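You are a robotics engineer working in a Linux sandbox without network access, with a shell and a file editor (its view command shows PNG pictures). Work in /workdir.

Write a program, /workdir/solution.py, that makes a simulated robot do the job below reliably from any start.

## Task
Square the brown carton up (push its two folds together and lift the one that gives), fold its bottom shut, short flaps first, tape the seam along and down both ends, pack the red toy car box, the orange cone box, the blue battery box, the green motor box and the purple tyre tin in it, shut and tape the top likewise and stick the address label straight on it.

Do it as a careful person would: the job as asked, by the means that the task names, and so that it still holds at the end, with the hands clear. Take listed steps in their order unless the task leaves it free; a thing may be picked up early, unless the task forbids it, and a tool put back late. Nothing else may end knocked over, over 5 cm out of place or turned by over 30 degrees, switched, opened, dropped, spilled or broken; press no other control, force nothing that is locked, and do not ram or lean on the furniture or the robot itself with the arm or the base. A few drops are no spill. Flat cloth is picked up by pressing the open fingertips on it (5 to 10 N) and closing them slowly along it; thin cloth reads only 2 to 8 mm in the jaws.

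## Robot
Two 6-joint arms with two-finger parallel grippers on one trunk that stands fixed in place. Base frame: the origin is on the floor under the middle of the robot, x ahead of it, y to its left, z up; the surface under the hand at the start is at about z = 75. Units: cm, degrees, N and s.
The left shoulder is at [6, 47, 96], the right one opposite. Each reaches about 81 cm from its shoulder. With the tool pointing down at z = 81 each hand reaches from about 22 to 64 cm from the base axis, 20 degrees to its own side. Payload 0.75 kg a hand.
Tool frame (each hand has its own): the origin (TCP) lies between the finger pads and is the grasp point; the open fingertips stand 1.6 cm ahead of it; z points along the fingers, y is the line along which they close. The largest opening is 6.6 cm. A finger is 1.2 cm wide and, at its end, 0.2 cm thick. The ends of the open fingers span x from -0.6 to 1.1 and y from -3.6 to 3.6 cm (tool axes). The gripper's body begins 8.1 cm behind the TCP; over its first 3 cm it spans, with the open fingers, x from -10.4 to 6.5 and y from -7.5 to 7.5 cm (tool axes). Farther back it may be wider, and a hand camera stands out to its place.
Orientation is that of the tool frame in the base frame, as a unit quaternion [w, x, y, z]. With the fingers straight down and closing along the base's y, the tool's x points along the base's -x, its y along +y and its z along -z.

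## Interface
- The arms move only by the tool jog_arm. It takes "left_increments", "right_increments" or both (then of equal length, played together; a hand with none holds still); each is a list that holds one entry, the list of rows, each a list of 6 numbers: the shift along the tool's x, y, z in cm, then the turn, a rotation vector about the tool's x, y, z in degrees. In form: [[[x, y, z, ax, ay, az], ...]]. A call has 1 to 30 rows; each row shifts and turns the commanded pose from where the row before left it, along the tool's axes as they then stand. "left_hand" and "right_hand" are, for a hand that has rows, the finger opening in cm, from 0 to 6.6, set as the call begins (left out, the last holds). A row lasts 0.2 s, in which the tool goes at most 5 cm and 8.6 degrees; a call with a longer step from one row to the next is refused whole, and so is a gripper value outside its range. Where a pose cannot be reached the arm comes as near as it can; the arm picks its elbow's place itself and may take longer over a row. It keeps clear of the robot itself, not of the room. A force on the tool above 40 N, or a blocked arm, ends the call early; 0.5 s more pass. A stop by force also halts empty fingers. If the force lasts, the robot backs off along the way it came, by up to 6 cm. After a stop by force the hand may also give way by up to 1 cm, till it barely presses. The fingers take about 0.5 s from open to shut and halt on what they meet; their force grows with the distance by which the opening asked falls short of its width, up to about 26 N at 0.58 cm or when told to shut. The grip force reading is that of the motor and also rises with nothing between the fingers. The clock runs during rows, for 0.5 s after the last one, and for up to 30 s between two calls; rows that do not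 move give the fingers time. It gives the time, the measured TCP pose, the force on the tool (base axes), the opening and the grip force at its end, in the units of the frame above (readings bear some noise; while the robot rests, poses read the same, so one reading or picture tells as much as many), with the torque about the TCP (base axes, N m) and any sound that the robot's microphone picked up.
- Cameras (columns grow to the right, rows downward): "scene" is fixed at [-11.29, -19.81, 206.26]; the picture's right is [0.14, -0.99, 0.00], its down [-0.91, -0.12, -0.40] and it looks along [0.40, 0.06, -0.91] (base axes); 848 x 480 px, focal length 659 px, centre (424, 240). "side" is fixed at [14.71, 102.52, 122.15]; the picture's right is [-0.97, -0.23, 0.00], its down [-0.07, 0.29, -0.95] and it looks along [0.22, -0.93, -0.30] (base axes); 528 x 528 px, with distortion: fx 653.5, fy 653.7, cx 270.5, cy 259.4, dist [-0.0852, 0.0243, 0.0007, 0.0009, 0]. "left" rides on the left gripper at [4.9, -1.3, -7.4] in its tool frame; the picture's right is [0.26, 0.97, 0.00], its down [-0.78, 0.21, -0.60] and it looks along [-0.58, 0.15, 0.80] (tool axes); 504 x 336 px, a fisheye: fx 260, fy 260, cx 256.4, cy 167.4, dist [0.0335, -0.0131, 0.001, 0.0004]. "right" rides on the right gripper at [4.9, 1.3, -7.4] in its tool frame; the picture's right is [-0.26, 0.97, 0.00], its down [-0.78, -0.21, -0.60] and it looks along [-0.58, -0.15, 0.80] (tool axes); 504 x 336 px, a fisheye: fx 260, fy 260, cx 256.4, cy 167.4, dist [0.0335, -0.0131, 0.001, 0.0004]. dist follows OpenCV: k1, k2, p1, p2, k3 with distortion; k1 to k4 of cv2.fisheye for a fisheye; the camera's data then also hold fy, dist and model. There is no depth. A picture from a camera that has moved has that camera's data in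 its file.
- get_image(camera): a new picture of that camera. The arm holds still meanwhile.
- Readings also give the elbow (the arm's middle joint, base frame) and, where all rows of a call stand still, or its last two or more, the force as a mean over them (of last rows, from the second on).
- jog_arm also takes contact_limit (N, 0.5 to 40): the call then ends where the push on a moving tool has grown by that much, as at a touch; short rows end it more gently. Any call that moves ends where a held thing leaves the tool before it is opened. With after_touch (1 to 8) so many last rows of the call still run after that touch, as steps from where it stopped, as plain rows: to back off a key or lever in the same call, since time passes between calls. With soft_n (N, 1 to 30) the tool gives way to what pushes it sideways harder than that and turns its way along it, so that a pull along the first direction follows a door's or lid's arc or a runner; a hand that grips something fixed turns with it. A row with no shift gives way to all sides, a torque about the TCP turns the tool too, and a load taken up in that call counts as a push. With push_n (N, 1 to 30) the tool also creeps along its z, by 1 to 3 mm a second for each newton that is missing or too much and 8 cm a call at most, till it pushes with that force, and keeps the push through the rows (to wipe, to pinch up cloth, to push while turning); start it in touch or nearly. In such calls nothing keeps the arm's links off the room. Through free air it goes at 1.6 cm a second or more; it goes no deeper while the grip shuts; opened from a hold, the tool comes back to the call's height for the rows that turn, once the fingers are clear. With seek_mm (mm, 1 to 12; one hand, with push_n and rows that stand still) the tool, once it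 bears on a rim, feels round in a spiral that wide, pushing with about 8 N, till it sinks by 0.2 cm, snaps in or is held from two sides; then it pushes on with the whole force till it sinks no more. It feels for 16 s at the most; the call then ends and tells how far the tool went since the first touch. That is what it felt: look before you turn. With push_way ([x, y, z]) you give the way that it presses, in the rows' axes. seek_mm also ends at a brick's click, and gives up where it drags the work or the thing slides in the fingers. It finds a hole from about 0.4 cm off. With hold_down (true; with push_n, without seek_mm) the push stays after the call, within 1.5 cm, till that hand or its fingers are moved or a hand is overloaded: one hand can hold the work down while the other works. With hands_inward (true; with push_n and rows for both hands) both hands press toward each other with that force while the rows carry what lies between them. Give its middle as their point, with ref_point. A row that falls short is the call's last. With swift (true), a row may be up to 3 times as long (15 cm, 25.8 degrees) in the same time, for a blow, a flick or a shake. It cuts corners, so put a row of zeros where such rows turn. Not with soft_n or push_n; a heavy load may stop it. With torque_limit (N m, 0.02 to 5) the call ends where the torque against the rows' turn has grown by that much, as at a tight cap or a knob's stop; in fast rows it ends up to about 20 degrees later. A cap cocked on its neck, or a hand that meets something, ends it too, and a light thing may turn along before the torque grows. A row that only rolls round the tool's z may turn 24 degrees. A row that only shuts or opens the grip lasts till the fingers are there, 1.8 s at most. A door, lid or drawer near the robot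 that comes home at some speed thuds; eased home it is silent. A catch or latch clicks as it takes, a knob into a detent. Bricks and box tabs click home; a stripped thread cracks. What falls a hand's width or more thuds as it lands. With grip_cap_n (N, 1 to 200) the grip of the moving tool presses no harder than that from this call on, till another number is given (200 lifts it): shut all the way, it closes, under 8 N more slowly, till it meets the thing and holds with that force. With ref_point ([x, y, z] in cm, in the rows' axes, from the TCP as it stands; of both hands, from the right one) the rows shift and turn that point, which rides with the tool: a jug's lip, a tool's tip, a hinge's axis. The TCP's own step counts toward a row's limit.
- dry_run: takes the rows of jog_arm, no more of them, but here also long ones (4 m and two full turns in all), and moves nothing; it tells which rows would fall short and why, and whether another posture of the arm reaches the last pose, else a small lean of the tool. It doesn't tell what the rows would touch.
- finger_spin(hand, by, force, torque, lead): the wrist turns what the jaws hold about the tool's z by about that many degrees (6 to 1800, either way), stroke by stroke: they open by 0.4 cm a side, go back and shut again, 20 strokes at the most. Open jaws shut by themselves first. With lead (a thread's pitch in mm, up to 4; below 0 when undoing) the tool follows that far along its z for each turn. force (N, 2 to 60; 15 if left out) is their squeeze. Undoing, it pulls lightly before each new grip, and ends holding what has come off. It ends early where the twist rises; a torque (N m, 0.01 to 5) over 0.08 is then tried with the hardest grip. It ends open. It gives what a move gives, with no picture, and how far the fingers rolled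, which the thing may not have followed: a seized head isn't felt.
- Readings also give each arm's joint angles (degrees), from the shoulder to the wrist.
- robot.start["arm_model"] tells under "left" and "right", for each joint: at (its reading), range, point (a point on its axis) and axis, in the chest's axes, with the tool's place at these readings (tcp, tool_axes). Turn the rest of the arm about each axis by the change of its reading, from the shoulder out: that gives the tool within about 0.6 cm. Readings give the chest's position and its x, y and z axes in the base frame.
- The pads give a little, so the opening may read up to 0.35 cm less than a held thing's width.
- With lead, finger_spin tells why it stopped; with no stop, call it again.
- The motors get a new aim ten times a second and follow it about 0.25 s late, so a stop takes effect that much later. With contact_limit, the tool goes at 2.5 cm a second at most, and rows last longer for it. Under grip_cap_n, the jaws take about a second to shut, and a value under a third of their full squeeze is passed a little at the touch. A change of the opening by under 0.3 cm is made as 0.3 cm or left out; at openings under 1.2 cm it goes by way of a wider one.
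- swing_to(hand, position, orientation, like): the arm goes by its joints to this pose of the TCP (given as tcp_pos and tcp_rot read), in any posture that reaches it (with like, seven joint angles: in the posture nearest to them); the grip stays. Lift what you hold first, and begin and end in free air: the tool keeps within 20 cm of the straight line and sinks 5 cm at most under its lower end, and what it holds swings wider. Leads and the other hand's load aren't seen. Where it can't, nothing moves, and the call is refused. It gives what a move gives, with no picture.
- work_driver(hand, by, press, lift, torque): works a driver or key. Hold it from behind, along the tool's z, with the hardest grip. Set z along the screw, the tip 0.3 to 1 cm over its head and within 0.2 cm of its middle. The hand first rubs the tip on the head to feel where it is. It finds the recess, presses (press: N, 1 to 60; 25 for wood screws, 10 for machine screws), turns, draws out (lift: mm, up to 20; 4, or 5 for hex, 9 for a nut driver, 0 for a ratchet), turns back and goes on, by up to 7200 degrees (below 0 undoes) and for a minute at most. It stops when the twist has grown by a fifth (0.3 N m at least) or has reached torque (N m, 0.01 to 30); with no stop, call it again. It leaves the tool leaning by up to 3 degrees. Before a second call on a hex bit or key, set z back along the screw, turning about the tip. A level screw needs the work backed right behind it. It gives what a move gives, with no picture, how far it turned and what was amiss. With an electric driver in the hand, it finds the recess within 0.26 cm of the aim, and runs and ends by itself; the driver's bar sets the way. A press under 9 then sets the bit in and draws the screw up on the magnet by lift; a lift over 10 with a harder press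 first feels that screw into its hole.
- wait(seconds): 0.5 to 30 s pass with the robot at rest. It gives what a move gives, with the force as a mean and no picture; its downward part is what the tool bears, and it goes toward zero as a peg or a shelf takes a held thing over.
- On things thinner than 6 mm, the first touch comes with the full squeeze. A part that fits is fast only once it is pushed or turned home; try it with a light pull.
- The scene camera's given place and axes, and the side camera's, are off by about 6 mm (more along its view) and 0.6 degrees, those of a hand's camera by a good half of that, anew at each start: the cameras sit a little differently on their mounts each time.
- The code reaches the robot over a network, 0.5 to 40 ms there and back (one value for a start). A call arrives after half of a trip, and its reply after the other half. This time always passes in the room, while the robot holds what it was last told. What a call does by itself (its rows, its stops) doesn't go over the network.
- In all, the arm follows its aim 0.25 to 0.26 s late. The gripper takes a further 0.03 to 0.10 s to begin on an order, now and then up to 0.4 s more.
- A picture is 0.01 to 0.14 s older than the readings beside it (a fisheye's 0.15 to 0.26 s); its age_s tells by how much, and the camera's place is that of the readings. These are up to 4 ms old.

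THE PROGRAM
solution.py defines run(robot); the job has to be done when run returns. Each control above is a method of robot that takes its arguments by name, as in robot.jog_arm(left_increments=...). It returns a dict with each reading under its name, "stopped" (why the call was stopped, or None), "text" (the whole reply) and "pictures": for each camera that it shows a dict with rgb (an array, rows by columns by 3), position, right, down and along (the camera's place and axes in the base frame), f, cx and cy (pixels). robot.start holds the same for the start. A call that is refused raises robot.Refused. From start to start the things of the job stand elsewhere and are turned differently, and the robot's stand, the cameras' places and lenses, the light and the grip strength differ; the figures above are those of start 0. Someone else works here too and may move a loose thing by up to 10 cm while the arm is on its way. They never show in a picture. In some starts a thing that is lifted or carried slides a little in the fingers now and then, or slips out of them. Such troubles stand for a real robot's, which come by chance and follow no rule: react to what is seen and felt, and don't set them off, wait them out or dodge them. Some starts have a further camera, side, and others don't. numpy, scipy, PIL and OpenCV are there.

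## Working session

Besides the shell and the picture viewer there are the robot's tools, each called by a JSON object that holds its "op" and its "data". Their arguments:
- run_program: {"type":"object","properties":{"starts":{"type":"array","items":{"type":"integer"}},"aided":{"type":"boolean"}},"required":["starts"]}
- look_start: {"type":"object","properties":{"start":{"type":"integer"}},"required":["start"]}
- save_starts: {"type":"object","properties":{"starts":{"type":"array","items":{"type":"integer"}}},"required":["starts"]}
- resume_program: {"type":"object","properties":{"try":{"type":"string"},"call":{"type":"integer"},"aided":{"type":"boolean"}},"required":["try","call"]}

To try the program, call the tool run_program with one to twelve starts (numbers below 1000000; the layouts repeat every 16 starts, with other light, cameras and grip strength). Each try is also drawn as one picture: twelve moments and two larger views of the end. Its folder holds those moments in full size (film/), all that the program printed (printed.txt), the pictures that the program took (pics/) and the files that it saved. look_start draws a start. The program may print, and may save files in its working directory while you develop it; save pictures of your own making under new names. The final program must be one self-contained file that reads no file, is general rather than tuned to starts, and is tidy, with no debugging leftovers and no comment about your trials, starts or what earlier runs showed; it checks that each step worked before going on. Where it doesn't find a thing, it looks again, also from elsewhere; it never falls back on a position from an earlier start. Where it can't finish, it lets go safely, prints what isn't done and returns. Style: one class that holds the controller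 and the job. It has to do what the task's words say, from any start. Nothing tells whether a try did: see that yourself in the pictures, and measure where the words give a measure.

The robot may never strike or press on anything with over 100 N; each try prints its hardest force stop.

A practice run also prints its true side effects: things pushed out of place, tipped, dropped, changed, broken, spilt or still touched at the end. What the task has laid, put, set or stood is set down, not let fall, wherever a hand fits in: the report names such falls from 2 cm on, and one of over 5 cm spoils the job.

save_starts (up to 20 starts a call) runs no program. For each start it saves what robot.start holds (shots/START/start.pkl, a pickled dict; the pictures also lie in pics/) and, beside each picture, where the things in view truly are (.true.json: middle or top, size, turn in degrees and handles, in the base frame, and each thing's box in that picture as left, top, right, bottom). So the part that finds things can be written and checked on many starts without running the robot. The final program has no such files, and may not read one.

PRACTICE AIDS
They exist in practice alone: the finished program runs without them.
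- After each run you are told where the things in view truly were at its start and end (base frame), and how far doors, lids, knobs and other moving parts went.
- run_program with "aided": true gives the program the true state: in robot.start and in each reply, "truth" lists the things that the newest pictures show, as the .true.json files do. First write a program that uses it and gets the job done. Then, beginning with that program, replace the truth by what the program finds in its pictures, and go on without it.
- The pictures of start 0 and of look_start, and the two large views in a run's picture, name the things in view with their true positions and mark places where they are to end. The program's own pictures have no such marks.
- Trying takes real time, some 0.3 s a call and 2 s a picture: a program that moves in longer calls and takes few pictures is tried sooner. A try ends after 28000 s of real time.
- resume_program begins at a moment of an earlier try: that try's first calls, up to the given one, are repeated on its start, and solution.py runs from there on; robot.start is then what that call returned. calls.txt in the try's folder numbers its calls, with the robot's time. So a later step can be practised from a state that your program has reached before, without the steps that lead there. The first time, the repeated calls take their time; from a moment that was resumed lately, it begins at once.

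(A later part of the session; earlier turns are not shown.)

```bash
cd /workdir && cat p/00_geo.py p/10_see.py
```

```text
"""Squares a flat carton up, folds and tapes its bottom, packs it, shuts and tapes its top and labels it.

Lengths are in cm and angles in degrees. A pose is a pair of a position and a matrix whose columns are the axes.
"""
import cv2
import numpy as np
from scipy.optimize import least_squares, minimize
from scipy.spatial.transform import Rotation

X, Y, Z = np.eye(3)
SIDE = {'left': 1, 'right': -1}
TABLE = 75.0
TRIES = 5                                               # of each step


def require(condition, complaint):
    if not condition:
        raise RuntimeError(complaint)


# ---------------------------------------------------------------- geometry

def vec(*values):
    return np.array(values, float)


def unit(v):
    return np.asarray(v, float) / np.linalg.norm(v)


def sin(angle):
    return np.sin(np.radians(angle))


def cos(angle):
    return np.cos(np.radians(angle))


def spin(vector):
    """The rotation that a rotation vector stands for."""
    return Rotation.from_rotvec(vector, degrees=True).as_matrix()


def turn(axis, angle):
    return spin(unit(axis) * angle)


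def spin_of(axes):
    return Rotation.from_matrix(axes).as_rotvec(degrees=True)


def heading(v):
    return np.degrees(np.arctan2(v[1], v[0]))


def wrapped(angle):
    return (angle + 180) % 360 - 180


def frame(z, y):
    """Axes with this z, and with y as near to the given one as can be."""
    z = unit(z)
    x = unit(np.cross(y, z))
    return np.column_stack([x, np.cross(z, x), z])


def pointing(azimuth, dip, roll=0):
    """Tool axes that point along an azimuth and dip under the level; at roll 0 the hand's camera is underneath."""
    return turn(Z, azimuth) @ frame([cos(dip), 0, -sin(dip)], Y) @ turn(Z, roll)


DOWN = pointing(0, 90)
WEDGE = pointing(0, 78, 90)


def tip_at(point, axes, across=0.0):
    """The pose that puts the fingertips' middle, or a spot so far along the jaws' line, at the point."""
    return point - axes @ (TIP + across * Y), axes


def shifted(pose, by):
    return pose[0] + by, pose[1]


def pushing(pose, force):
    """The pose together with the force that the hand is to exert there."""
    return pose[0], pose[1], np.asarray(force, float)


def blend(a, b, t):
    force = sum(share * pose[2] for share, pose in ((1 - t, a), (t, b)) if len(pose) > 2) + np.zeros(3)
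    return a[0] + (b[0] - a[0]) * t, a[1] @ spin(spin_of(a[1].T @ b[1]) * t), force


def block(low, high, pitch=1.5):
    """Points on the faces of a box."""
    lines = [np.linspace(a, b, int(np.ceil((b - a) / pitch)) + 1) for a, b in zip(low, high)]
    points = np.stack(np.meshgrid(*lines), -1).reshape(-1, 3)
    return points[(np.isclose(points, low) | np.isclose(points, high)).any(1)]


# ---------------------------------------------------------------- the arms

LIMITS = vec((-175, -104, 8, -175, 4, -175), (175, 70, 178, 175, 126, 175))
FRICTION = vec(0.14, 0.60, 0.43, 0.14, 0.22, 0.18)      # lag of each joint behind its command
FRICTION_PER_LOAD = vec(0, 0.06, 0, 0.1, 0, 0)
SAG_PER_LOAD = vec(0, 0.2, 0.11, 0.48, 0.25, 0)
GIVE = vec(0.3, 0.3, 0.2, 0.8, 0.6, 3.3)                # how far each joint gives way to a torque of 1 N m
TIP = vec(0.25, 0, 1.6)                                 # the middle of the fingertips, in the tool's axes
BODY = [block((-3.3, -7.5, -10), (3.3, 7.5, -7.8)), block((3.5, -2.9, -9), (6.4, 2.9, -6.8)),
        block((-10.8, -2.2, -14), (-6, 2.2, -10)), block((-3, -3, -23), (3, 3, -10))]


def hand_parts(pose, opening):
    """Points on each of the fingers, the gripper's rail, its camera, its motor and the wrist."""
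    fingers = [[(0.25 + x * (0.85 + 0.3 * back), y * (opening / 2 + outer * (0.2 + 0.42 * back)), 1.6 - back)
                for back in range(9) for x in (-1, 0, 1) for outer in (0, 1)] for y in (-1, 1)]
    return [part @ pose[1].T + pose[0] for part in fingers + BODY]


def hand_points(pose, opening=6.6):
    return np.vstack(hand_parts(pose, opening))


def shoulder(hand):
    return vec(6, 47 * SIDE[hand], 96)


def links(hand, q):
    """The tool's pose at these joint angles, and each joint's point and axis."""
    sign, base = -SIDE[hand], shoulder(hand)
    out = vec(cos(sign * q[0]), sin(sign * q[0]), 0)
    across = vec(-out[1], out[0], 0)
    elbow = base + 30.59 * (out * sin(q[1] + 11.2) + Z * cos(q[1] + 11.2))
    fore = out * sin(q[1] + q[2]) + Z * cos(q[1] + q[2])
    wrist = elbow + 30 * fore
    bend = turn(fore, sign * q[3]) @ across
    z = turn(bend, q[4]) @ fore
    pose = wrist + 20 * z, frame(z, turn(z, sign * q[5]) @ bend)
    return (pose, np.array([base, base, elbow, wrist, wrist, wrist]),
            np.array([sign * Z, across, across, sign * fore, bend, sign * z]))


def forward(hand, q):
    return links(hand, q)[0]


def inverse(hand, pose):
    """The joint angles that give this pose, or None where it is too far off."""
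    (point, axes), sign = pose[:2], -SIDE[hand]
    z, y = axes[:, 2], axes[:, 1]
    reach = point - 20 * z - shoulder(hand)
    span = np.linalg.norm(reach)
    if not 5 < span < 60.5:
        return None
    out = unit(reach * (1, 1, 0))
    across = vec(-out[1], out[0], 0)
    upper = np.degrees(np.arctan2(reach @ out, reach[2]) - np.arccos((30.59 ** 2 + span ** 2 - 900) / (61.18 * span)))
    fore = (reach - 30.59 * (out * sin(upper) + Z * cos(upper))) / 30
    under = np.cross(across, fore)
    roll = heading((z @ under, z @ across))
    bend = across * cos(roll) - under * sin(roll)
    return vec(sign * heading(out), upper - 11.2, heading((fore[2], fore @ out)) % 360 - upper + 11.2, sign * roll,
               np.degrees(np.arccos(np.clip(z @ fore, -1, 1))), sign * heading((bend @ y, np.cross(bend, y) @ z)))


def leeway(hand, pose, offset=0):
    """How far the nearest joint is from its limit at this pose; negative where the pose is out of reach."""
    q = inverse(hand, pose)
    return -99.0 if q is None else np.min((q - offset - LIMITS) * ((1,), (-1,)))


def easiest(hand, poses):
    """The first of the poses that is well within the joints' limits, or else the one that is most so."""
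    return max(poses, key=lambda pose: min(leeway(hand, pose), 15))


def lead(hand, q, way, forces=()):
    """What the joints' commands must be ahead by, against friction and weight and to exert forces at points of the tool."""
    (point, axes), points, pins = links(hand, q)

    def torques(where, force):
        return (np.cross(where - points, force / 100) * pins).sum(1)

    load = sum(torques(middle, -9.81 * mass * Z) * (np.arange(6) < count)
               for middle, mass, count in (((points[1] + points[2]) / 2, 0.9, 2), ((points[2] + points[3]) / 2, 0.8, 3),
                                           (point - 10 * axes[:, 2], 0.9, 6)))
    return ((FRICTION + FRICTION_PER_LOAD * np.abs(load)) * way - SAG_PER_LOAD * load
            + GIVE * sum(torques(point + axes @ where, force) for where, force in forces))


# ---------------------------------------------------------------- cameras

def pixel(camera, points):
    """Where points fall in a camera's picture."""
    local = (np.asarray(points, float) - camera['position']) @ camera['axes']
    k = camera.get('dist')
    if camera.get('model') == 'fisheye':
        radius = np.hypot(local[..., 0], local[..., 1]) + 1e-9
        angle = np.arctan2(radius, local[..., 2])
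        bent = angle * (1 + k[0] * angle ** 2 + k[1] * angle ** 4 + k[2] * angle ** 6 + k[3] * angle ** 8)
        flat = local[..., :2] * (np.where(angle < 1.4, bent, 9) / radius)[..., None]
    else:
        flat = local[..., :2] / np.maximum(local[..., 2:], 1)
        if k is not None:
            square = (flat ** 2).sum(-1, keepdims=True)
            flat = flat * (1 + k[0] * square + k[1] * square ** 2)
    return flat * (camera['f'], camera.get('fy', camera['f'])) + (camera['cx'], camera['cy'])


def nudged(camera, error):
    """The camera moved by three lengths and turned by three angles, along and about its own axes."""
    return {**camera, 'position': camera['position'] + camera['axes'] @ error[:3],
            'axes': camera['axes'] @ spin(error[3:])}


def grid(middle, axes, half, scale):
    """Points on a rectangle, scale to a cm: columns run along the first axis, rows along the second."""
    a, b = np.meshgrid(*[np.arange(-round(h * scale), round(h * scale) + 1) / scale for h in half])
    return middle + a[..., None] * axes[:, 0] + b[..., None] * axes[:, 1]


def sample(camera, points, image=None):
    """The picture's colours, or those of an image like it, at a grid of points."""
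    at = pixel(camera, points).astype('float32')
    return cv2.remap(camera['rgb'] if image is None else image, at[..., 0], at[..., 1], cv2.INTER_LINEAR)


def cast(camera, points, origin, normal=Z):
    """Where the camera's rays through the points meet a plane whose normal points toward it."""
    rays = points - camera['position']
    return camera['position'] + rays * (((origin - camera['position']) @ normal) / np.minimum(rays @ normal, -0.5))[..., None]


# ---------------------------------------------------------------- colours and outlines

WOOD = vec(1.116, 1, 0.719)                             # the table's colour, which serves as a white balance
COLOURS = {'red': (0, 18, 0.42, 9), 'orange': (40, 19, 0.55, 9), 'blue': (-108, 25, 0.35, 9),
           'green': (145, 35, 0.3, 9), 'purple': (-62, 25, 0.35, 9), 'brown': (46, 13, 0.2, 0.7),
           'amber': (21, 38, 0.55, 9),
           'grey': (-127, 45, 0.07, 0.3), 'yellow': (75, 22, 0.17, 0.7)}    # hue, its leeway, least and most chroma


def balance(views):
    """What a camera's colours must be multiplied by, going by the bare wood in its pictures."""
    plane = grid(vec(48, -5, TABLE), np.eye(3), (20, 60), 1)
    logs = np.log(np.vstack([sample(seen, plane, cv2.blur(seen['rgb'], (3, 3))).reshape(-1, 3) for seen in views]) + 0.5)
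    ratios = logs[logs[:, 1] > 3.7] - logs[logs[:, 1] > 3.7, 1:2]
    ratios = ratios[(np.abs(ratios - np.log(WOOD)) < (0.25, 1, 0.2)).all(1)]
    wood = np.percentile(ratios, 20, axis=0)
    for _ in range(8):
        wood = np.median(ratios[np.abs(ratios[:, 0] - wood[0]) < 0.04], axis=0)
    return WOOD / np.exp(wood)


def tint(rgb, gains):
    """Hue, chroma and the brightness beside that of wood and card; glare changes neither of the first two."""
    red, green, blue = cv2.split(cv2.GaussianBlur((rgb * gains).astype('float32'), (0, 0), 0.7))
    hue, chroma = heading((red - green, green - blue)), np.hypot(red - green, green - blue)
    light = (red + green + blue) / 3 + 2
    level = np.percentile(np.append(light[(np.abs(hue - 60) < 22) & (chroma > 0.2 * light) & (light > 30)], 90), 65)
    return hue, chroma / np.minimum(light, level), light / level


def likeness(seen, colour):
    """From 1 for the colour down to -1 for another; greys, as of the robot or of print, hardly count."""
    hue, chroma, light = seen['tint']
    if colour == 'white':
        depth = np.minimum((light - 1.2) / 0.35, (0.2 - chroma / light) / 0.06)
    else:
        middle, slack, least, most = COLOURS[colour]
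        depth = np.minimum((slack - np.abs(wrapped(hue - middle))) / 6,
                           np.minimum(chroma - least, most - chroma) / (0.25 * least))
    other = np.interp(chroma / np.maximum(light, 1) ** 2, (0.15, 0.25), (0.25, 1))
    return ((np.clip(0.5 + depth / 2, 0, 1) * (1 + other) - other) * seen['clear']).astype('float32')


def unhidden(seen, solids):
    """1 for the pixels that none of the convex solids covers, else 0."""
    mask = np.ones(seen['rgb'].shape[:2], 'uint8')
    for points in solids:
        cv2.fillConvexPoly(mask, cv2.convexHull(np.round(pixel(seen, points)).astype('int32')), 0)
    return mask


def corners(low, high):
    return block(low, high, 1000)


def slab(length, width, low, high):
    return corners((-length / 2, -width / 2, low), (length / 2, width / 2, high))


def drum(radius, low, high):
    return np.array([(radius * cos(a), radius * sin(a), z) for a in range(0, 360, 20) for z in (low, high)])


def spot(place):
    """The pose on the table that a place, which is x, y and a heading, stands for."""
    return vec(place[0], place[1], TABLE), turn(Z, place[2])


def within(place, points):
    """Points given in the axes of a place, in the base's."""
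    middle, axes = spot(place)
    return middle + np.asarray(points, float) @ axes.T


def outline(camera, solids, plane):
    """How much of each cell of a grid the convex solids cover, as the camera sees them."""
    mask, cell = np.zeros(plane.shape[:2], 'uint8'), np.array([plane[0, 1], plane[1, 0]]) - plane[0, 0]
    normal = unit(np.cross(*cell))
    for points in solids:
        flat = (cast(camera, points, plane[0, 0], normal) - plane[0, 0]) @ cell.T / (cell[0] @ cell[0])
        cv2.fillConvexPoly(mask, cv2.convexHull(np.round(flat * 16).astype('int32')), 255, cv2.LINE_AA, 4)
    return mask.astype('float32') / 255


def rim(mask, width):
    return cv2.dilate(mask, np.ones((2 * width + 1,) * 2, 'uint8')) - mask


def search(seen, colour, solids, middle, reach, headings, scale=3):
    """The place within reach of the middle where the solids best cover a patch of the colour."""
    points = np.vstack(solids)
    height, radius = TABLE + points[:, 2].mean(), np.ceil(np.linalg.norm(np.ptp(points, axis=0)) * 0.7 + 2)
    middle, reach = vec(*middle[:2], height), np.broadcast_to(reach, 2)
    weights = sample(seen, grid(middle, np.eye(3), reach + radius, scale), likeness(seen, colour))
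    plane, best = grid(middle, np.eye(3), (radius, radius), scale), []
    for angle in headings:
        mask = outline(seen, [within((*middle[:2], angle), points) for points in solids], plane)
        _, score, _, at = cv2.minMaxLoc(cv2.matchTemplate(weights, mask - 0.7 * rim(mask, scale), cv2.TM_CCORR))
        best.append((score, *(middle[:2] + vec(*at) / scale - reach), angle))
    return vec(*max(best)[1:])


def facing(seen, colour, solids, scale=6):
    """A grid about the solids that faces the camera, and what each cell adds to a score in square cm of the colour."""
    points = np.vstack(solids)
    middle = (points.min(0) + points.max(0)) / 2
    axes = frame(seen['position'] - middle, seen['axes'][:, 1])
    flat = (cast(seen, points, middle, axes[:, 2]) - middle) @ axes
    plane = grid(middle, axes, np.minimum(np.abs(flat).max(0)[:2] + 4, 45), scale)
    return plane, sample(seen, plane, likeness(seen, colour)) / scale ** 2


def agreement(views, colour, solids):
    """The score of the solids' outline in all views, and the share of it that shows the colour in the best view."""
    score = share = 0
    for seen in views:
        plane, weights = facing(seen, colour, solids)
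        mask = outline(seen, solids, plane)
        score += np.vdot(mask, weights)
        share = max(share, np.vdot(mask, weights > 0) / (max(np.vdot(mask, weights != 0), mask.sum() / 2) + 1))
    return score, share


def fit(views, colour, model, guess, steps):
    """Adjusts the figures that shape and place a model's solids till they cover the colour; gives them and the agreement."""
    layers = [(seen, *facing(seen, colour, model(guess))) for seen in views]

    def cost(change):
        solids = model(guess + change * steps)
        return 0.02 * change @ change - sum(np.vdot(outline(seen, solids, plane), weights) for seen, plane, weights in layers)

    change = np.zeros(len(guess))
    for size in (1, -0.5, 0.25):
        simplex = change + size * np.vstack([0 * change, np.eye(len(change))])
        change = minimize(cost, change, method='Nelder-Mead',
                          options={'initial_simplex': simplex, 'xatol': 0.03, 'fatol': 1}).x
    return guess + change * steps, *agreement(views, colour, model(guess + change * steps))


def match(views, looks, around, reach, turned):
    """Like fit, for the place of a thing with these looks that is within reach of a place and turned by so much at most."""
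    colour, solids = looks
    headings = around[2] + np.linspace(-turned, turned, 2 * round(turned / 7) + 1)
    return max((fit(views, colour, lambda at: [within(at, points) for points in solids],
                    search(seen, colour, solids, around, reach, headings), vec(0.5, 0.5, 4)) for seen in views),
               key=lambda result: result[1])


def apart(a, b):
    return np.linalg.norm(a[:2] - b[:2])


# ---------------------------------------------------------------- the things

GOODS = {'red box': (8.5, 4.0, 3.6), 'orange box': (7.0, 4.2, 3.2), 'blue box': (6.0, 3.1, 3.6),
         'green box': (5.0, 3.6, 3.0), 'purple tin': (4.9, 4.9, 3.6)}
SLOTS = {'red box': (5.7, 2.4), 'orange box': (-5.7, 3.15), 'blue box': (0, 3.6),        # along the seam and across it
         'green box': (-5.6, -3.9), 'purple tin': (0.2, -4.0)}
LOOKS = {'carton': ('brown', [slab(25.4, 37.2, 0.2, 0.8)]),      # colour, and the solids that have it
         'tray': ('grey', [slab(23, 24, 0.2, 1.1)]),
         'label': ('white', [slab(11.4, 7.6, 7.48, 7.52)]),
         'tape gun': ('red', [drum(3.7, 5.3, 5.4), corners((-19.3, -4.0, 1.8), (-6.1, -2.0, 4.0))]),
         **{name: (name.split()[0], [drum(length / 2, 0.2, 0.2 + height) if length == width
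                                     else slab(length, width, 0.2, 0.2 + height)])
            for name, (length, width, height) in GOODS.items()}}
BULK = {'platform': [corners((-42, -62, 0), (17.5, 62, 8.3))],   # solids to keep clear of, if not those above
        'table': [corners((42, -70, 0), (90, 70, 12)), corners((49, -70, 0), (90, 70, 27)), corners((29, 28, 0), (90, 70, 15))],
        'label': [slab(11.4, 7.6, 0, 7.6), slab(12, 12, 0, 7.6) + 2.6 * X],
        'tape gun': [slab(10.8, 6, 0, 5.5), slab(6, 10.8, 0, 5.5), slab(8.8, 8.8, 0, 5.5),
                     corners((-19.5, -4.2, 0), (0, -1.8, 4.2)), corners((-8.5, -4, 0), (0, 1.5, 1)),
                     corners((0, -7.2, 0), (11.8, 0, 5.5))]}
MARKS = {'carton': [((x, y, z), (2, 2)) for x in (-12.5, 12.5) for y, z in ((18.4, 0.7), (-18.4, 0.9), (3.6, 1))]
                   + [((x, 3.6, 1.1), (2.3, 2)) for x in (-5, 5)],      # level patches to recognise, and half sizes
         'tray': [((x, y, 0.9), (2, 2)) for x in (-11, 11) for y in (-11.5, 11.5)],
         'label': [((x, 0, 7.5), (2.5, 3.4)) for x in (-3, 3)],
         'tape gun': [((0, 0, 5.4), (4, 4))],
         **{name: [((0, 0, 0.4 + height), vec(length, width) * (0.35 if length == width else 0.45))]
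            for name, (length, width, height) in GOODS.items()}}

GUN_GRASP, GUN_MIDDLE, ROLLER = vec(-8.4, -3, 2.3), vec(0, -1, 2.9), vec(10.5, -5.7, 2.9)      # in the gun's axes
SWING = 37.0                                            # how far it swings down in the hand, till its butt meets the camera
GUN = [drum(5.3, 0.5, 5.3), LOOKS['tape gun'][1][1],                                         # roll, handle and tape
       np.array([(x, y, z) for x, y in ((5, 1.3), (9.4, -6.6), (9.8, -6.8)) for z in (0.5, 5.3)])]

UPRIGHT = np.eye(3)                                     # the carton's own x runs along its seam, z to its upper end
LYING = np.column_stack([Y, -Z, -X])
OPEN, AJAR, SHUT = (0, 0, 0, 0), (90, 90, 40, 40), (90, 90, 90, 90)      # of an end's far, near, left and right flap
SEAM, NEAR, FAR = 0, -1, 1                              # the faces that the tape runs over
WALL, TOP = 12.6, 1.9                                   # where the roller's axis lies on them
RIM = 4.65                                              # from the carton's middle to its short flaps' hinges


def panels(axes, upper, lower, square=90):
    """The walls and flaps of the carton with these axes, about its middle."""
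    sheets = []
    for index, (out, apart, half, high) in enumerate(((X, 11.3, 7.5, RIM), (-X, 11.3, 7.5, RIM),
                                                      (Y, 7.8, 11, 5.1), (-Y, 7.8, 11, 5.1))):
        hinges = [out * apart + np.outer((-half, half), np.cross(Z, out)) + end * high * Z for end in (1, -1)]
        sheets.append(np.vstack(hinges))
        for hinge, end, angle in zip(hinges, (1, -1), (upper[index], lower[index])):
            sheets.append(np.vstack([hinge, hinge + 7.65 * (end * Z * cos(angle) - out * sin(angle))]))
    shear = np.column_stack([X, vec(cos(square), sin(square), 0), Z])
    return np.array(sheets) @ (axes @ shear).T


def resting(solids):
    return [points - np.vstack(solids)[:, 2].min() * Z for points in solids]


def gun_pose(at):
    """The pose of the gun that rests on the table at a place, pitched and rolled by two more angles."""
    axes = turn(Z, at[2]) @ turn(Y, at[3]) @ turn(X, at[4])
    return vec(at[0], at[1], TABLE - (np.vstack(BULK['tape gun']) @ axes[2]).min()), axes


def gun_solids(at):
    middle, axes = gun_pose(at)
    return [middle + points @ axes.T for points in GUN]


def lie_of_gun(views, around, reach):
    """The place, pitch and roll of the gun that lies within reach of a place, or None if its red handle does not show there."""
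    starts = [np.r_[match(views, ('amber', [points - TABLE * Z for points in gun_solids((0, 0, 0, *lie))]), around, reach, 175)[0], lie]
              for lie in ((0, 0), (30, 0), (0, 180), (30, 180), (-5, 90), (-20, -90), (20, -90))]
    at = max((fit(views, 'amber', gun_solids, start, vec(0.7, 0.7, 4, 5, 8)) for start in starts), key=lambda result: result[1])[0]
    return at if agreement(views, 'red', gun_solids(at)[1:2])[1] > 0.45 else None


def recognise(reference, seen, middle, axes, half, reach, scale=5):
    """The pixel at which a level patch of the reference picture shows in another picture, or None."""
    distance = np.linalg.norm(middle - seen['position'])
    if distance > 65 or not np.all(np.abs(pixel(seen, middle) / (seen['cx'], seen['cy']) - 1) < 1):
        return None
    pattern = sample(reference, grid(middle, axes, half, scale))
    scores = cv2.matchTemplate(sample(seen, grid(middle, axes, np.add(half, reach), scale)),
                               cv2.GaussianBlur(pattern, (0, 0), distance / 100), cv2.TM_CCOEFF_NORMED)
    _, best, _, (column, row) = cv2.minMaxLoc(scores)
    if best < 0.72 or not (0 < row < scores.shape[0] - 1 and 0 < column < scores.shape[1] - 1):
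        return None
    at = [index + (a - c) / (2 * (a - 2 * b + c) - 1e-6)
          for index, (a, b, c) in ((column, scores[row, column - 1:column + 2]), (row, scores[row - 1:row + 2, column]))]
    return pixel(seen, middle + axes[:, :2] @ (at - (vec(*scores.shape[::-1]) - 1) / 2) / scale)
```

```bash
cd /workdir && cat p/20_move.py p/25_cal.py
```

```text
class Packer:
    """Controls the robot and does the job."""

    def __init__(self, robot):
        self.robot, self.last = robot, robot.start
        self.offset = {hand: np.zeros(6) for hand in SIDE}       # true joint angles less their readings
        self.camera_error = {name: np.zeros(6) for name in ('scene', *SIDE)}
        self.way = {hand: np.zeros(6) for hand in SIDE}          # the way in which each joint last went
        self.aim, self.sent, self.mount = {}, {}, {}
        self.load = {hand: np.zeros((0, 3)) for hand in SIDE}    # points on what a hand holds, in its axes
        self.weight = {hand: [] for hand in SIDE}                # where and with what force it bears that
        self.contact = dict.fromkeys(SIDE, TIP)                  # where it exerts forces
        self.held = {}                                           # what a hand holds, and how to put it down
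        self.place = {'platform': np.zeros(3)}
        self.looks, self.gun_home, self.gun_astray = dict(LOOKS), None, False
        self.attitude = self.upper = self.lower = self.former = self.no_amber = None
        self.gains = {name: np.ones(3) for name in self.camera_error}
        for hand in SIDE:
            point, axes = self.aim[hand] = self.pose(hand)
            seen = robot.start['pictures'][hand]
            self.mount[hand] = (axes.T @ (seen['position'] - point),
                                axes.T @ np.column_stack([seen['right'], seen['down'], seen['along']]))
            self.rebase(hand)

    # ------------------------------------------------------------ moving

    def reading(self, hand):
        return np.delete(np.array(self.last[hand + '_joint angles'], float), 2)

    def pose(self, hand):
        return forward(hand, self.reading(hand) + self.offset[hand])

    def tip(self, hand, across=0.0):
        """Where the fingertips' middle is, or a spot so far along the jaws' line."""
        point, axes = self.pose(hand)
        return point + axes @ (TIP + across * Y)

    def lag(self, hand):
        """How far the point with which the hand bears on things is from where it was sent."""
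        (point, axes), aim = self.pose(hand), self.aim[hand]
        return point - aim[0] + (axes - aim[1]) @ self.contact[hand]

    def opening(self, hand):
        return self.last[hand + '_opening']

    def rebase(self, hand):
        """Takes the hand to be free, so that the next move makes up for what it is off by."""
        q = self.reading(hand)
        self.sent[hand] = forward(hand, q + lead(hand, q, self.way[hand], self.weight[hand]))

    def plan(self, hand, poses):
        """For each pose the ways in which the joints then strive, and the command that gets the hand there."""
        def joints(pose, force):
            q, forces = inverse(hand, pose) - self.offset[hand], [*self.weight[hand], (self.contact[hand], force)]
            return q, forces, q + lead(hand, q, 0, forces)

        steps, way = [], self.way[hand]
        before = joints(self.aim[hand], blend(self.aim[hand], self.aim[hand], 0)[2])[2]
        for pose in poses:
            require(leeway(hand, pose, self.offset[hand]) >= 1, f'the {hand} hand cannot reach {np.round(pose[0])}')
            q, forces, urge = joints(pose, pose[2])
            require(np.abs(urge - before).max() <= 90, f'the {hand} wrist would have to flip at {np.round(pose[0])}')
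            way, before = np.clip(way + (urge - before) / 0.1, -1, 1), urge
            steps.append((pose, way, forward(hand, q + lead(hand, q, way, forces))))
        return steps

    def go(self, left=None, right=None, step=3.0, angle=7.0, touching=(), **options):
        """Moves the hands together along straight lines through their poses; tells whether nothing stopped them.

        Hands that push, or are touching something, keep their command, and so go on pressing.
        """
        routes = {hand: route if isinstance(route, list) else [route]
                  for hand, route in (('left', left), ('right', right)) if route is not None}
        tracks = {hand: [self.aim[hand]] for hand in routes}
        for index in range(max(map(len, routes.values()))):
            legs = {hand: (tracks[hand][-1], route[min(index, len(route) - 1)]) for hand, route in routes.items()}
            count = 1 + int(max(max(np.linalg.norm(b[0] - a[0]) / step, np.linalg.norm(spin_of(a[1].T @ b[1])) / angle,
                                    np.linalg.norm(blend(a, b, 1)[2] - blend(a, b, 0)[2]) / 3)
                                for a, b in legs.values()) - 1e-6)
            for hand, (a, b) in legs.items():
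                tracks[hand] += [blend(a, b, (i + 1) / count) for i in range(count)]
        plans = {hand: self.plan(hand, track[1:]) for hand, track in tracks.items()}
        rows = {hand: [] for hand in plans}
        for steps in zip(*plans.values()):
            legs = {hand: (self.sent[hand], command) for hand, (_, _, command) in zip(plans, steps)}
            count = 1 + int(max(max(np.linalg.norm(b[0] - a[0]) / 4.9, np.linalg.norm(spin_of(a[1].T @ b[1])) / 8.5)
                                for a, b in legs.values()))
            if len(next(iter(rows.values()))) + count > 30 and not self.send(rows, options):
                return False
            for hand, state in zip(plans, steps):
                poses = [blend(*legs[hand], i / count) for i in range(count + 1)]
                rows[hand] += [np.r_[a[1].T @ (b[0] - a[0]), spin_of(a[1].T @ b[1])].tolist() for a, b in zip(poses, poses[1:])]
                self.aim[hand], self.way[hand], self.sent[hand] = state
        if not self.send(rows, options):
            return False
        for hand in plans:
            if hand not in touching and not self.aim[hand][2].any():
                self.rebase(hand)
        return True

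    def send(self, rows, options):
        """Plays the rows and empties them."""
        self.last = self.robot.jog_arm(**{hand + '_increments': [list(rows[hand])] for hand in rows}, **options)
        stopped = self.last['stopped'] or any(np.linalg.norm(self.lag(hand)) > 9 for hand in rows)
        for hand in rows:
            rows[hand].clear()
            if stopped:
                self.aim[hand] = self.pose(hand)
                self.rebase(hand)
        return not stopped

    def move(self, left=None, right=None, **options):
        """Like go, for moves that nothing should stop."""
        require(self.go(left, right, **options), f'an arm was stopped on its way ({self.last["stopped"]})')

    def grip(self, hand, opening, rows=4, **options):
        self.move(**{hand: [self.aim[hand]] * rows, hand + '_hand': opening}, **options)

    def touch(self, hand, pose, way=-Z, most=3.0, needed=True, firm=0.5):
        """Feels from a pose along a way till the hand is held back; tells how far from the pose that is."""
        for depth in np.arange(0.6, most, 0.4):
            self.move(**{hand: shifted(pose, depth * way)}, step=0.5, touching=[hand])
            behind, force = -self.lag(hand) @ way, -way @ self.last[hand + '_force']
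            if behind > firm or behind > 0.15 and force > 20:
                return depth - behind
        require(not needed, f'the {hand} hand feels nothing at {np.round(pose[0])}')
        return most

    def gaps(self, points, ignored=()):
        """For each solid around, how far each point lies outside it in x, y and z."""
        for name in self.place.keys() - set(ignored):
            middle, axes = spot(self.place[name])
            local = (points - middle) @ axes
            solids = BULK.get(name) or [np.vstack(self.looks[name][1])]
            if name == 'carton' and self.former:
                solids.append(np.vstack(resting(panels(*self.former))))
            for solid in solids:
                yield np.maximum(solid.min(0) - (0, 0, 99) - local, local - solid.max(0))

    def room(self, points, *ignored):
        """The least distance from the points to the things around; negative where they are inside one."""
        return min((np.linalg.norm(np.maximum(gap, 0), axis=1) + np.minimum(gap.max(1), 0)).min()
                   for gap in self.gaps(points, ignored))

    def deficit(self, hand, pose):
        """How much higher the hand and its load would have to be to pass clear over everything."""
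        points = np.vstack([hand_points(pose), self.load[hand] @ pose[1].T + pose[0]])
        return 2 + max(np.max(-gap[gap[:, :2].max(1) < 1.5, 2], initial=TABLE - points[:, 2].min())
                       for gap in self.gaps(points))

    def route(self, hand, goal):
        """Poses that take the hand to the goal by its joints, raised where something is in the way."""
        require(leeway(hand, goal) >= 0, f'the {hand} hand cannot reach {np.round(goal[0])}')
        start = self.aim[hand]
        ends = [shifted(pose, max(0, self.deficit(hand, pose)) * Z) for pose in (start, goal)]
        a, b = [inverse(hand, high if leeway(hand, high) > 0 else low) for high, low in zip(ends, (start, goal))]
        fine = [forward(hand, q) for q in np.linspace(a, b, 40)]
        cost = np.cumsum([0] + [max(np.linalg.norm(v[0] - u[0]) / 4.0, np.linalg.norm(spin_of(u[1].T @ v[1])) / 7.0,
                                    np.abs(b - a).max() / 39 / 10.0) for u, v in zip(fine, fine[1:])])
        share = np.interp(np.linspace(0, cost[-1], int(cost[-1]) + 2), cost, np.linspace(0, 1, 40))
        poses = [forward(hand, a + (b - a) * t) for t in share]
        need = np.maximum([self.deficit(hand, pose) for pose in poses], 0)
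        index = np.arange(len(need))
        lift = np.maximum((need - 1.5 * np.abs(index - index[:, None])).max(1), 0)
        return [shifted(pose, up * Z) for pose, up in zip(poses, lift)] + [goal]

    def travel(self, left=None, right=None, **options):
        """Takes hands through free air to poses that can be come down on."""
        goals = {'left': left, 'right': right}
        self.move(**{hand: self.route(hand, goal) for hand, goal in goals.items() if goal is not None},
                  step=4.5, angle=8.0, **options)

    def park(self, *hands):
        """Draws the hands, or both, back over the robot's own platform, out of the scene camera's view."""
        self.travel(**{hand: (vec(8, 29 * SIDE[hand], 104), pointing(-90 * SIDE[hand], 80)) for hand in hands or SIDE})

    # ------------------------------------------------------------ taking pictures

    def look(self, name):
        """A new picture, with the camera's true place."""
        if name in SIDE:
            self.last = self.robot.wait(seconds=0.5)
        seen = dict(self.robot.get_image(camera=name)['pictures'][name], name=name)
        seen['told'] = np.array(seen['position'], float), np.column_stack([seen['right'], seen['down'], seen['along']])
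        seen['tint'] = tint(seen['rgb'], self.gains[name])
        seen['readings'] = {hand: self.reading(hand) for hand in SIDE}
        seen = self.placed(seen, self.offset, self.camera_error)
        parts = []
        for hand in SIDE:
            pose, joints, _ = links(hand, self.reading(hand) + self.offset[hand])
            if name == hand:
                parts += hand_parts(pose, self.opening(hand))[:2]
            elif name == 'scene':
                ball = drum(4, -3, 3)
                parts += hand_parts(pose, self.opening(hand)) + [np.vstack([joints[i] + ball, joints[i + 1] + ball]) for i in (1, 2)]
        return {**seen, 'clear': unhidden(seen, parts)}

    def placed(self, seen, offset, camera_error):
        """The picture with the place that its camera has, given these errors of the joints and the cameras."""
        name, (point, axes) = seen['name'], seen['told']
        if name in SIDE:
            tool, tool_axes = forward(name, seen['readings'][name] + offset[name])
            point, axes = tool + tool_axes @ self.mount[name][0], tool_axes @ self.mount[name][1]
        return nudged({**seen, 'position': point, 'axes': axes}, camera_error[name])

    def viewpoint(self, hand, target, axes, distance):
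        """The pose with these axes in which the hand's camera sees the target beyond the fingers."""
        return target - axes @ (distance * unit([-0.4, 0.1 * SIDE[hand], 0.91]) + self.mount[hand][0]), axes

    def vantage(self, hand, target, toward, distance):
        """A free pose in which the hand's camera sees the target from as near to a direction as can be."""
        poses = [self.viewpoint(hand, target, pointing(azimuth, dip, roll), distance)
                 for azimuth in range(-180, 180, 15) for dip in (30, 45, 60, 75) for roll in range(-135, 136, 45)]
        for pose in sorted(poses, key=lambda pose: -(pose[0] + pose[1] @ self.mount[hand][0]) @ toward):
            if leeway(hand, pose) > 15 and self.deficit(hand, pose) <= 0:
                return pose
        raise RuntimeError(f'the {hand} hand cannot look at {np.round(target)}')

    # ------------------------------------------------------------ finding things

    def find(self, name, views, reach=12, turned=20):
        """Looks for a thing around its place in these pictures; tells whether it shows there."""
        place, _, share = match(views, self.looks[name], self.place[name], reach, turned)
        if share > 0.5:
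            self.place[name] = place
        return share > 0.5

    def seek(self, name, views, reach=12, turned=20):
        """Finds a thing in these pictures, or else farther off and from elsewhere; gives the pictures that showed it."""
        for toward in ((0, 0, 1), (-1, 0, 1), (0, 1, 1), (0, -1, 1), None):
            if self.find(name, views, reach, turned):
                return views
            require(toward, f'the {name} is not to be seen')
            hand, reach, turned = 'left' if self.place[name][1] > -5 else 'right', np.maximum(reach, 20), max(turned, 45)
            self.park()
            views = [self.look('scene')]
            self.travel(**{hand: self.vantage(hand, spot(self.place[name])[0], unit(toward), 45), hand + '_hand': 6.6})
            views.append(self.look(hand))

    def confirm(self, name):
        """Makes sure from above that a thing has not been moved since it was found."""
        views, before = [self.look('scene')], self.place[name]
        colour, solids = self.looks[name]
        place, score, _ = match(views, self.looks[name], before, 12, 14)
        gain = score - agreement(views, colour, [within(before, points) for points in solids])[0]
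        self.say('confirm', apart(place, before), gain, cams=())
        if apart(place, before) > 1.5 and gain > 40:
            self.place[name] = place
            raise RuntimeError(f'the {name} has been moved')

    def take_stock(self, overview):
        """Finds the table's edge and the things of the job."""
        plane = grid(vec(35, -5, TABLE), np.eye(3), (22, 55), 4)
        wood = np.percentile(sample(overview, plane, likeness(overview, 'yellow')), 75, axis=0)
        self.place['table'] = vec(plane[0, np.argmin(np.cumsum(wood - 0.3)), 0], 0, 0)
        for name, middle, reach, turned in (('carton', (45, -15), (20, 30), 45), ('purple tin', (42, 10), (24, 35), 0),
                                            ('label', (55, 5), (22, 35), 40), ('tape gun', (48, -48), (20, 22), 50)):
            self.place[name] = vec(*middle, 0)
            self.seek(name, [overview], reach, turned)
        for name in GOODS:
            self.place[name] = self.place['purple tin']
            self.seek(name, [overview], 22, 90)
        self.place['tray'] = np.mean([self.place[name] for name in GOODS], axis=0) * (1, 1, 0)
        self.seek('tray', [overview], 8, 90)

    def get_bearings(self):
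        """Finds the things, and learns where the hands and the cameras truly are."""
        for _ in range(3):
            self.park()
            self.gains['scene'] = balance([self.look('scene')])
            overview, views = self.look('scene'), []
            self.take_stock(overview)
            amber = cv2.dilate((likeness(overview, 'amber') > 0).astype('uint8'), np.ones((7, 7)))
            self.no_amber = amber * unhidden(overview, [within(self.place['tape gun'], slab(44, 14, 0, 6))]) == 0
            for hand, share, tilts in (
                    ('left', 0.3, ((0, 40, -120), (-60, 60, 0), (-120, 40, -120), (30, 40, 120), (-90, 40, 120), (0, 60, -60))),
                    ('right', 0.7, ((60, 60, 0), (90, 60, -60), (0, 45, 120), (-30, 60, -120), (120, 40, 120), (90, 40, -120)))):
                target = spot((1 - share) * self.place['tray'] + share * self.place['carton'])[0]
                for tilt in tilts:
                    pose = self.viewpoint(hand, target, pointing(*tilt), 34)
                    if leeway(hand, pose) > 4 and self.deficit(hand, pose) < 0:
                        self.travel(**{hand: pose})
                        views.append(self.look(hand))
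                self.gains[hand] = balance([seen for seen in views if seen['name'] == hand])
                self.park(hand)
            if self.calibrate(overview, views):
                return self.take_stock(self.look('scene'))
        raise RuntimeError('the cameras do not agree')

    def calibrate(self, overview, views):
        """Finds the errors of joints and cameras that make the views agree with the overview; tells whether they do."""
        spreads = np.r_[[1.2, 0.6, 0.8, 2.5, 1.6, 0.8] * 2, [0.5, 0.5, 0.8, 0.5, 0.5, 0.5], [0.3] * 12]
        marks = [(pixel(overview, within(self.place[name], point)), within(self.place[name], point), name, half)
                 for name in MARKS for point, half in MARKS[name]]
        first = np.array([mark[1] for mark in marks])

        def arranged(errors):
            parts = (errors * spreads).reshape(5, 6)
            offset, camera_error = dict(zip(SIDE, parts)), dict(zip(('scene', *SIDE), parts[2:]))
            scene, *hands = [self.placed(seen, offset, camera_error) for seen in (overview, *views)]
            rays = (first - overview['position']) @ overview['axes'] @ scene['axes'].T
            return offset, camera_error, scene, hands, cast(scene, scene['position'] + rays, first)

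        def misses(errors):
            *_, hands, points = arranged(errors)
            return np.vstack([pixel(seen, points[list(found)]) - np.reshape(list(found.values()), (-1, 2))
                              for seen, found in zip(hands, sightings)])

        def residuals(errors):
            miss = misses(errors) / tolerance
            square = (miss ** 2).sum(1, keepdims=True) + 1e-9
            return np.append(2 * miss * np.sqrt(np.log1p(square) / square), errors)

        errors = np.zeros(len(spreads))
        for reach, tolerances in ((6, (12, 4)), (2, (2,)), (1, (1.5,))):
            _, _, scene, hands, points = arranged(errors)
            sightings = [{index: at for index, (point, (_, _, name, half)) in enumerate(zip(points, marks))
                          if (at := recognise(scene, seen, point, turn(Z, self.place[name][2]), half, reach)) is not None}
                         for seen in hands]
            for tolerance in tolerances:
                errors = least_squares(residuals, errors, ftol=1e-4).x
        self.offset, self.camera_error = arranged(errors)[:2]
        for hand in SIDE:
            self.aim[hand] = self.pose(hand)
        owners = np.repeat([seen['name'] for seen in views], [len(found) for found in sightings])
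        good = np.linalg.norm(misses(errors), axis=1) < 2
        return all(good[owners == hand].sum() >= max(12, 0.6 * (owners == hand).sum()) for hand in SIDE)
```

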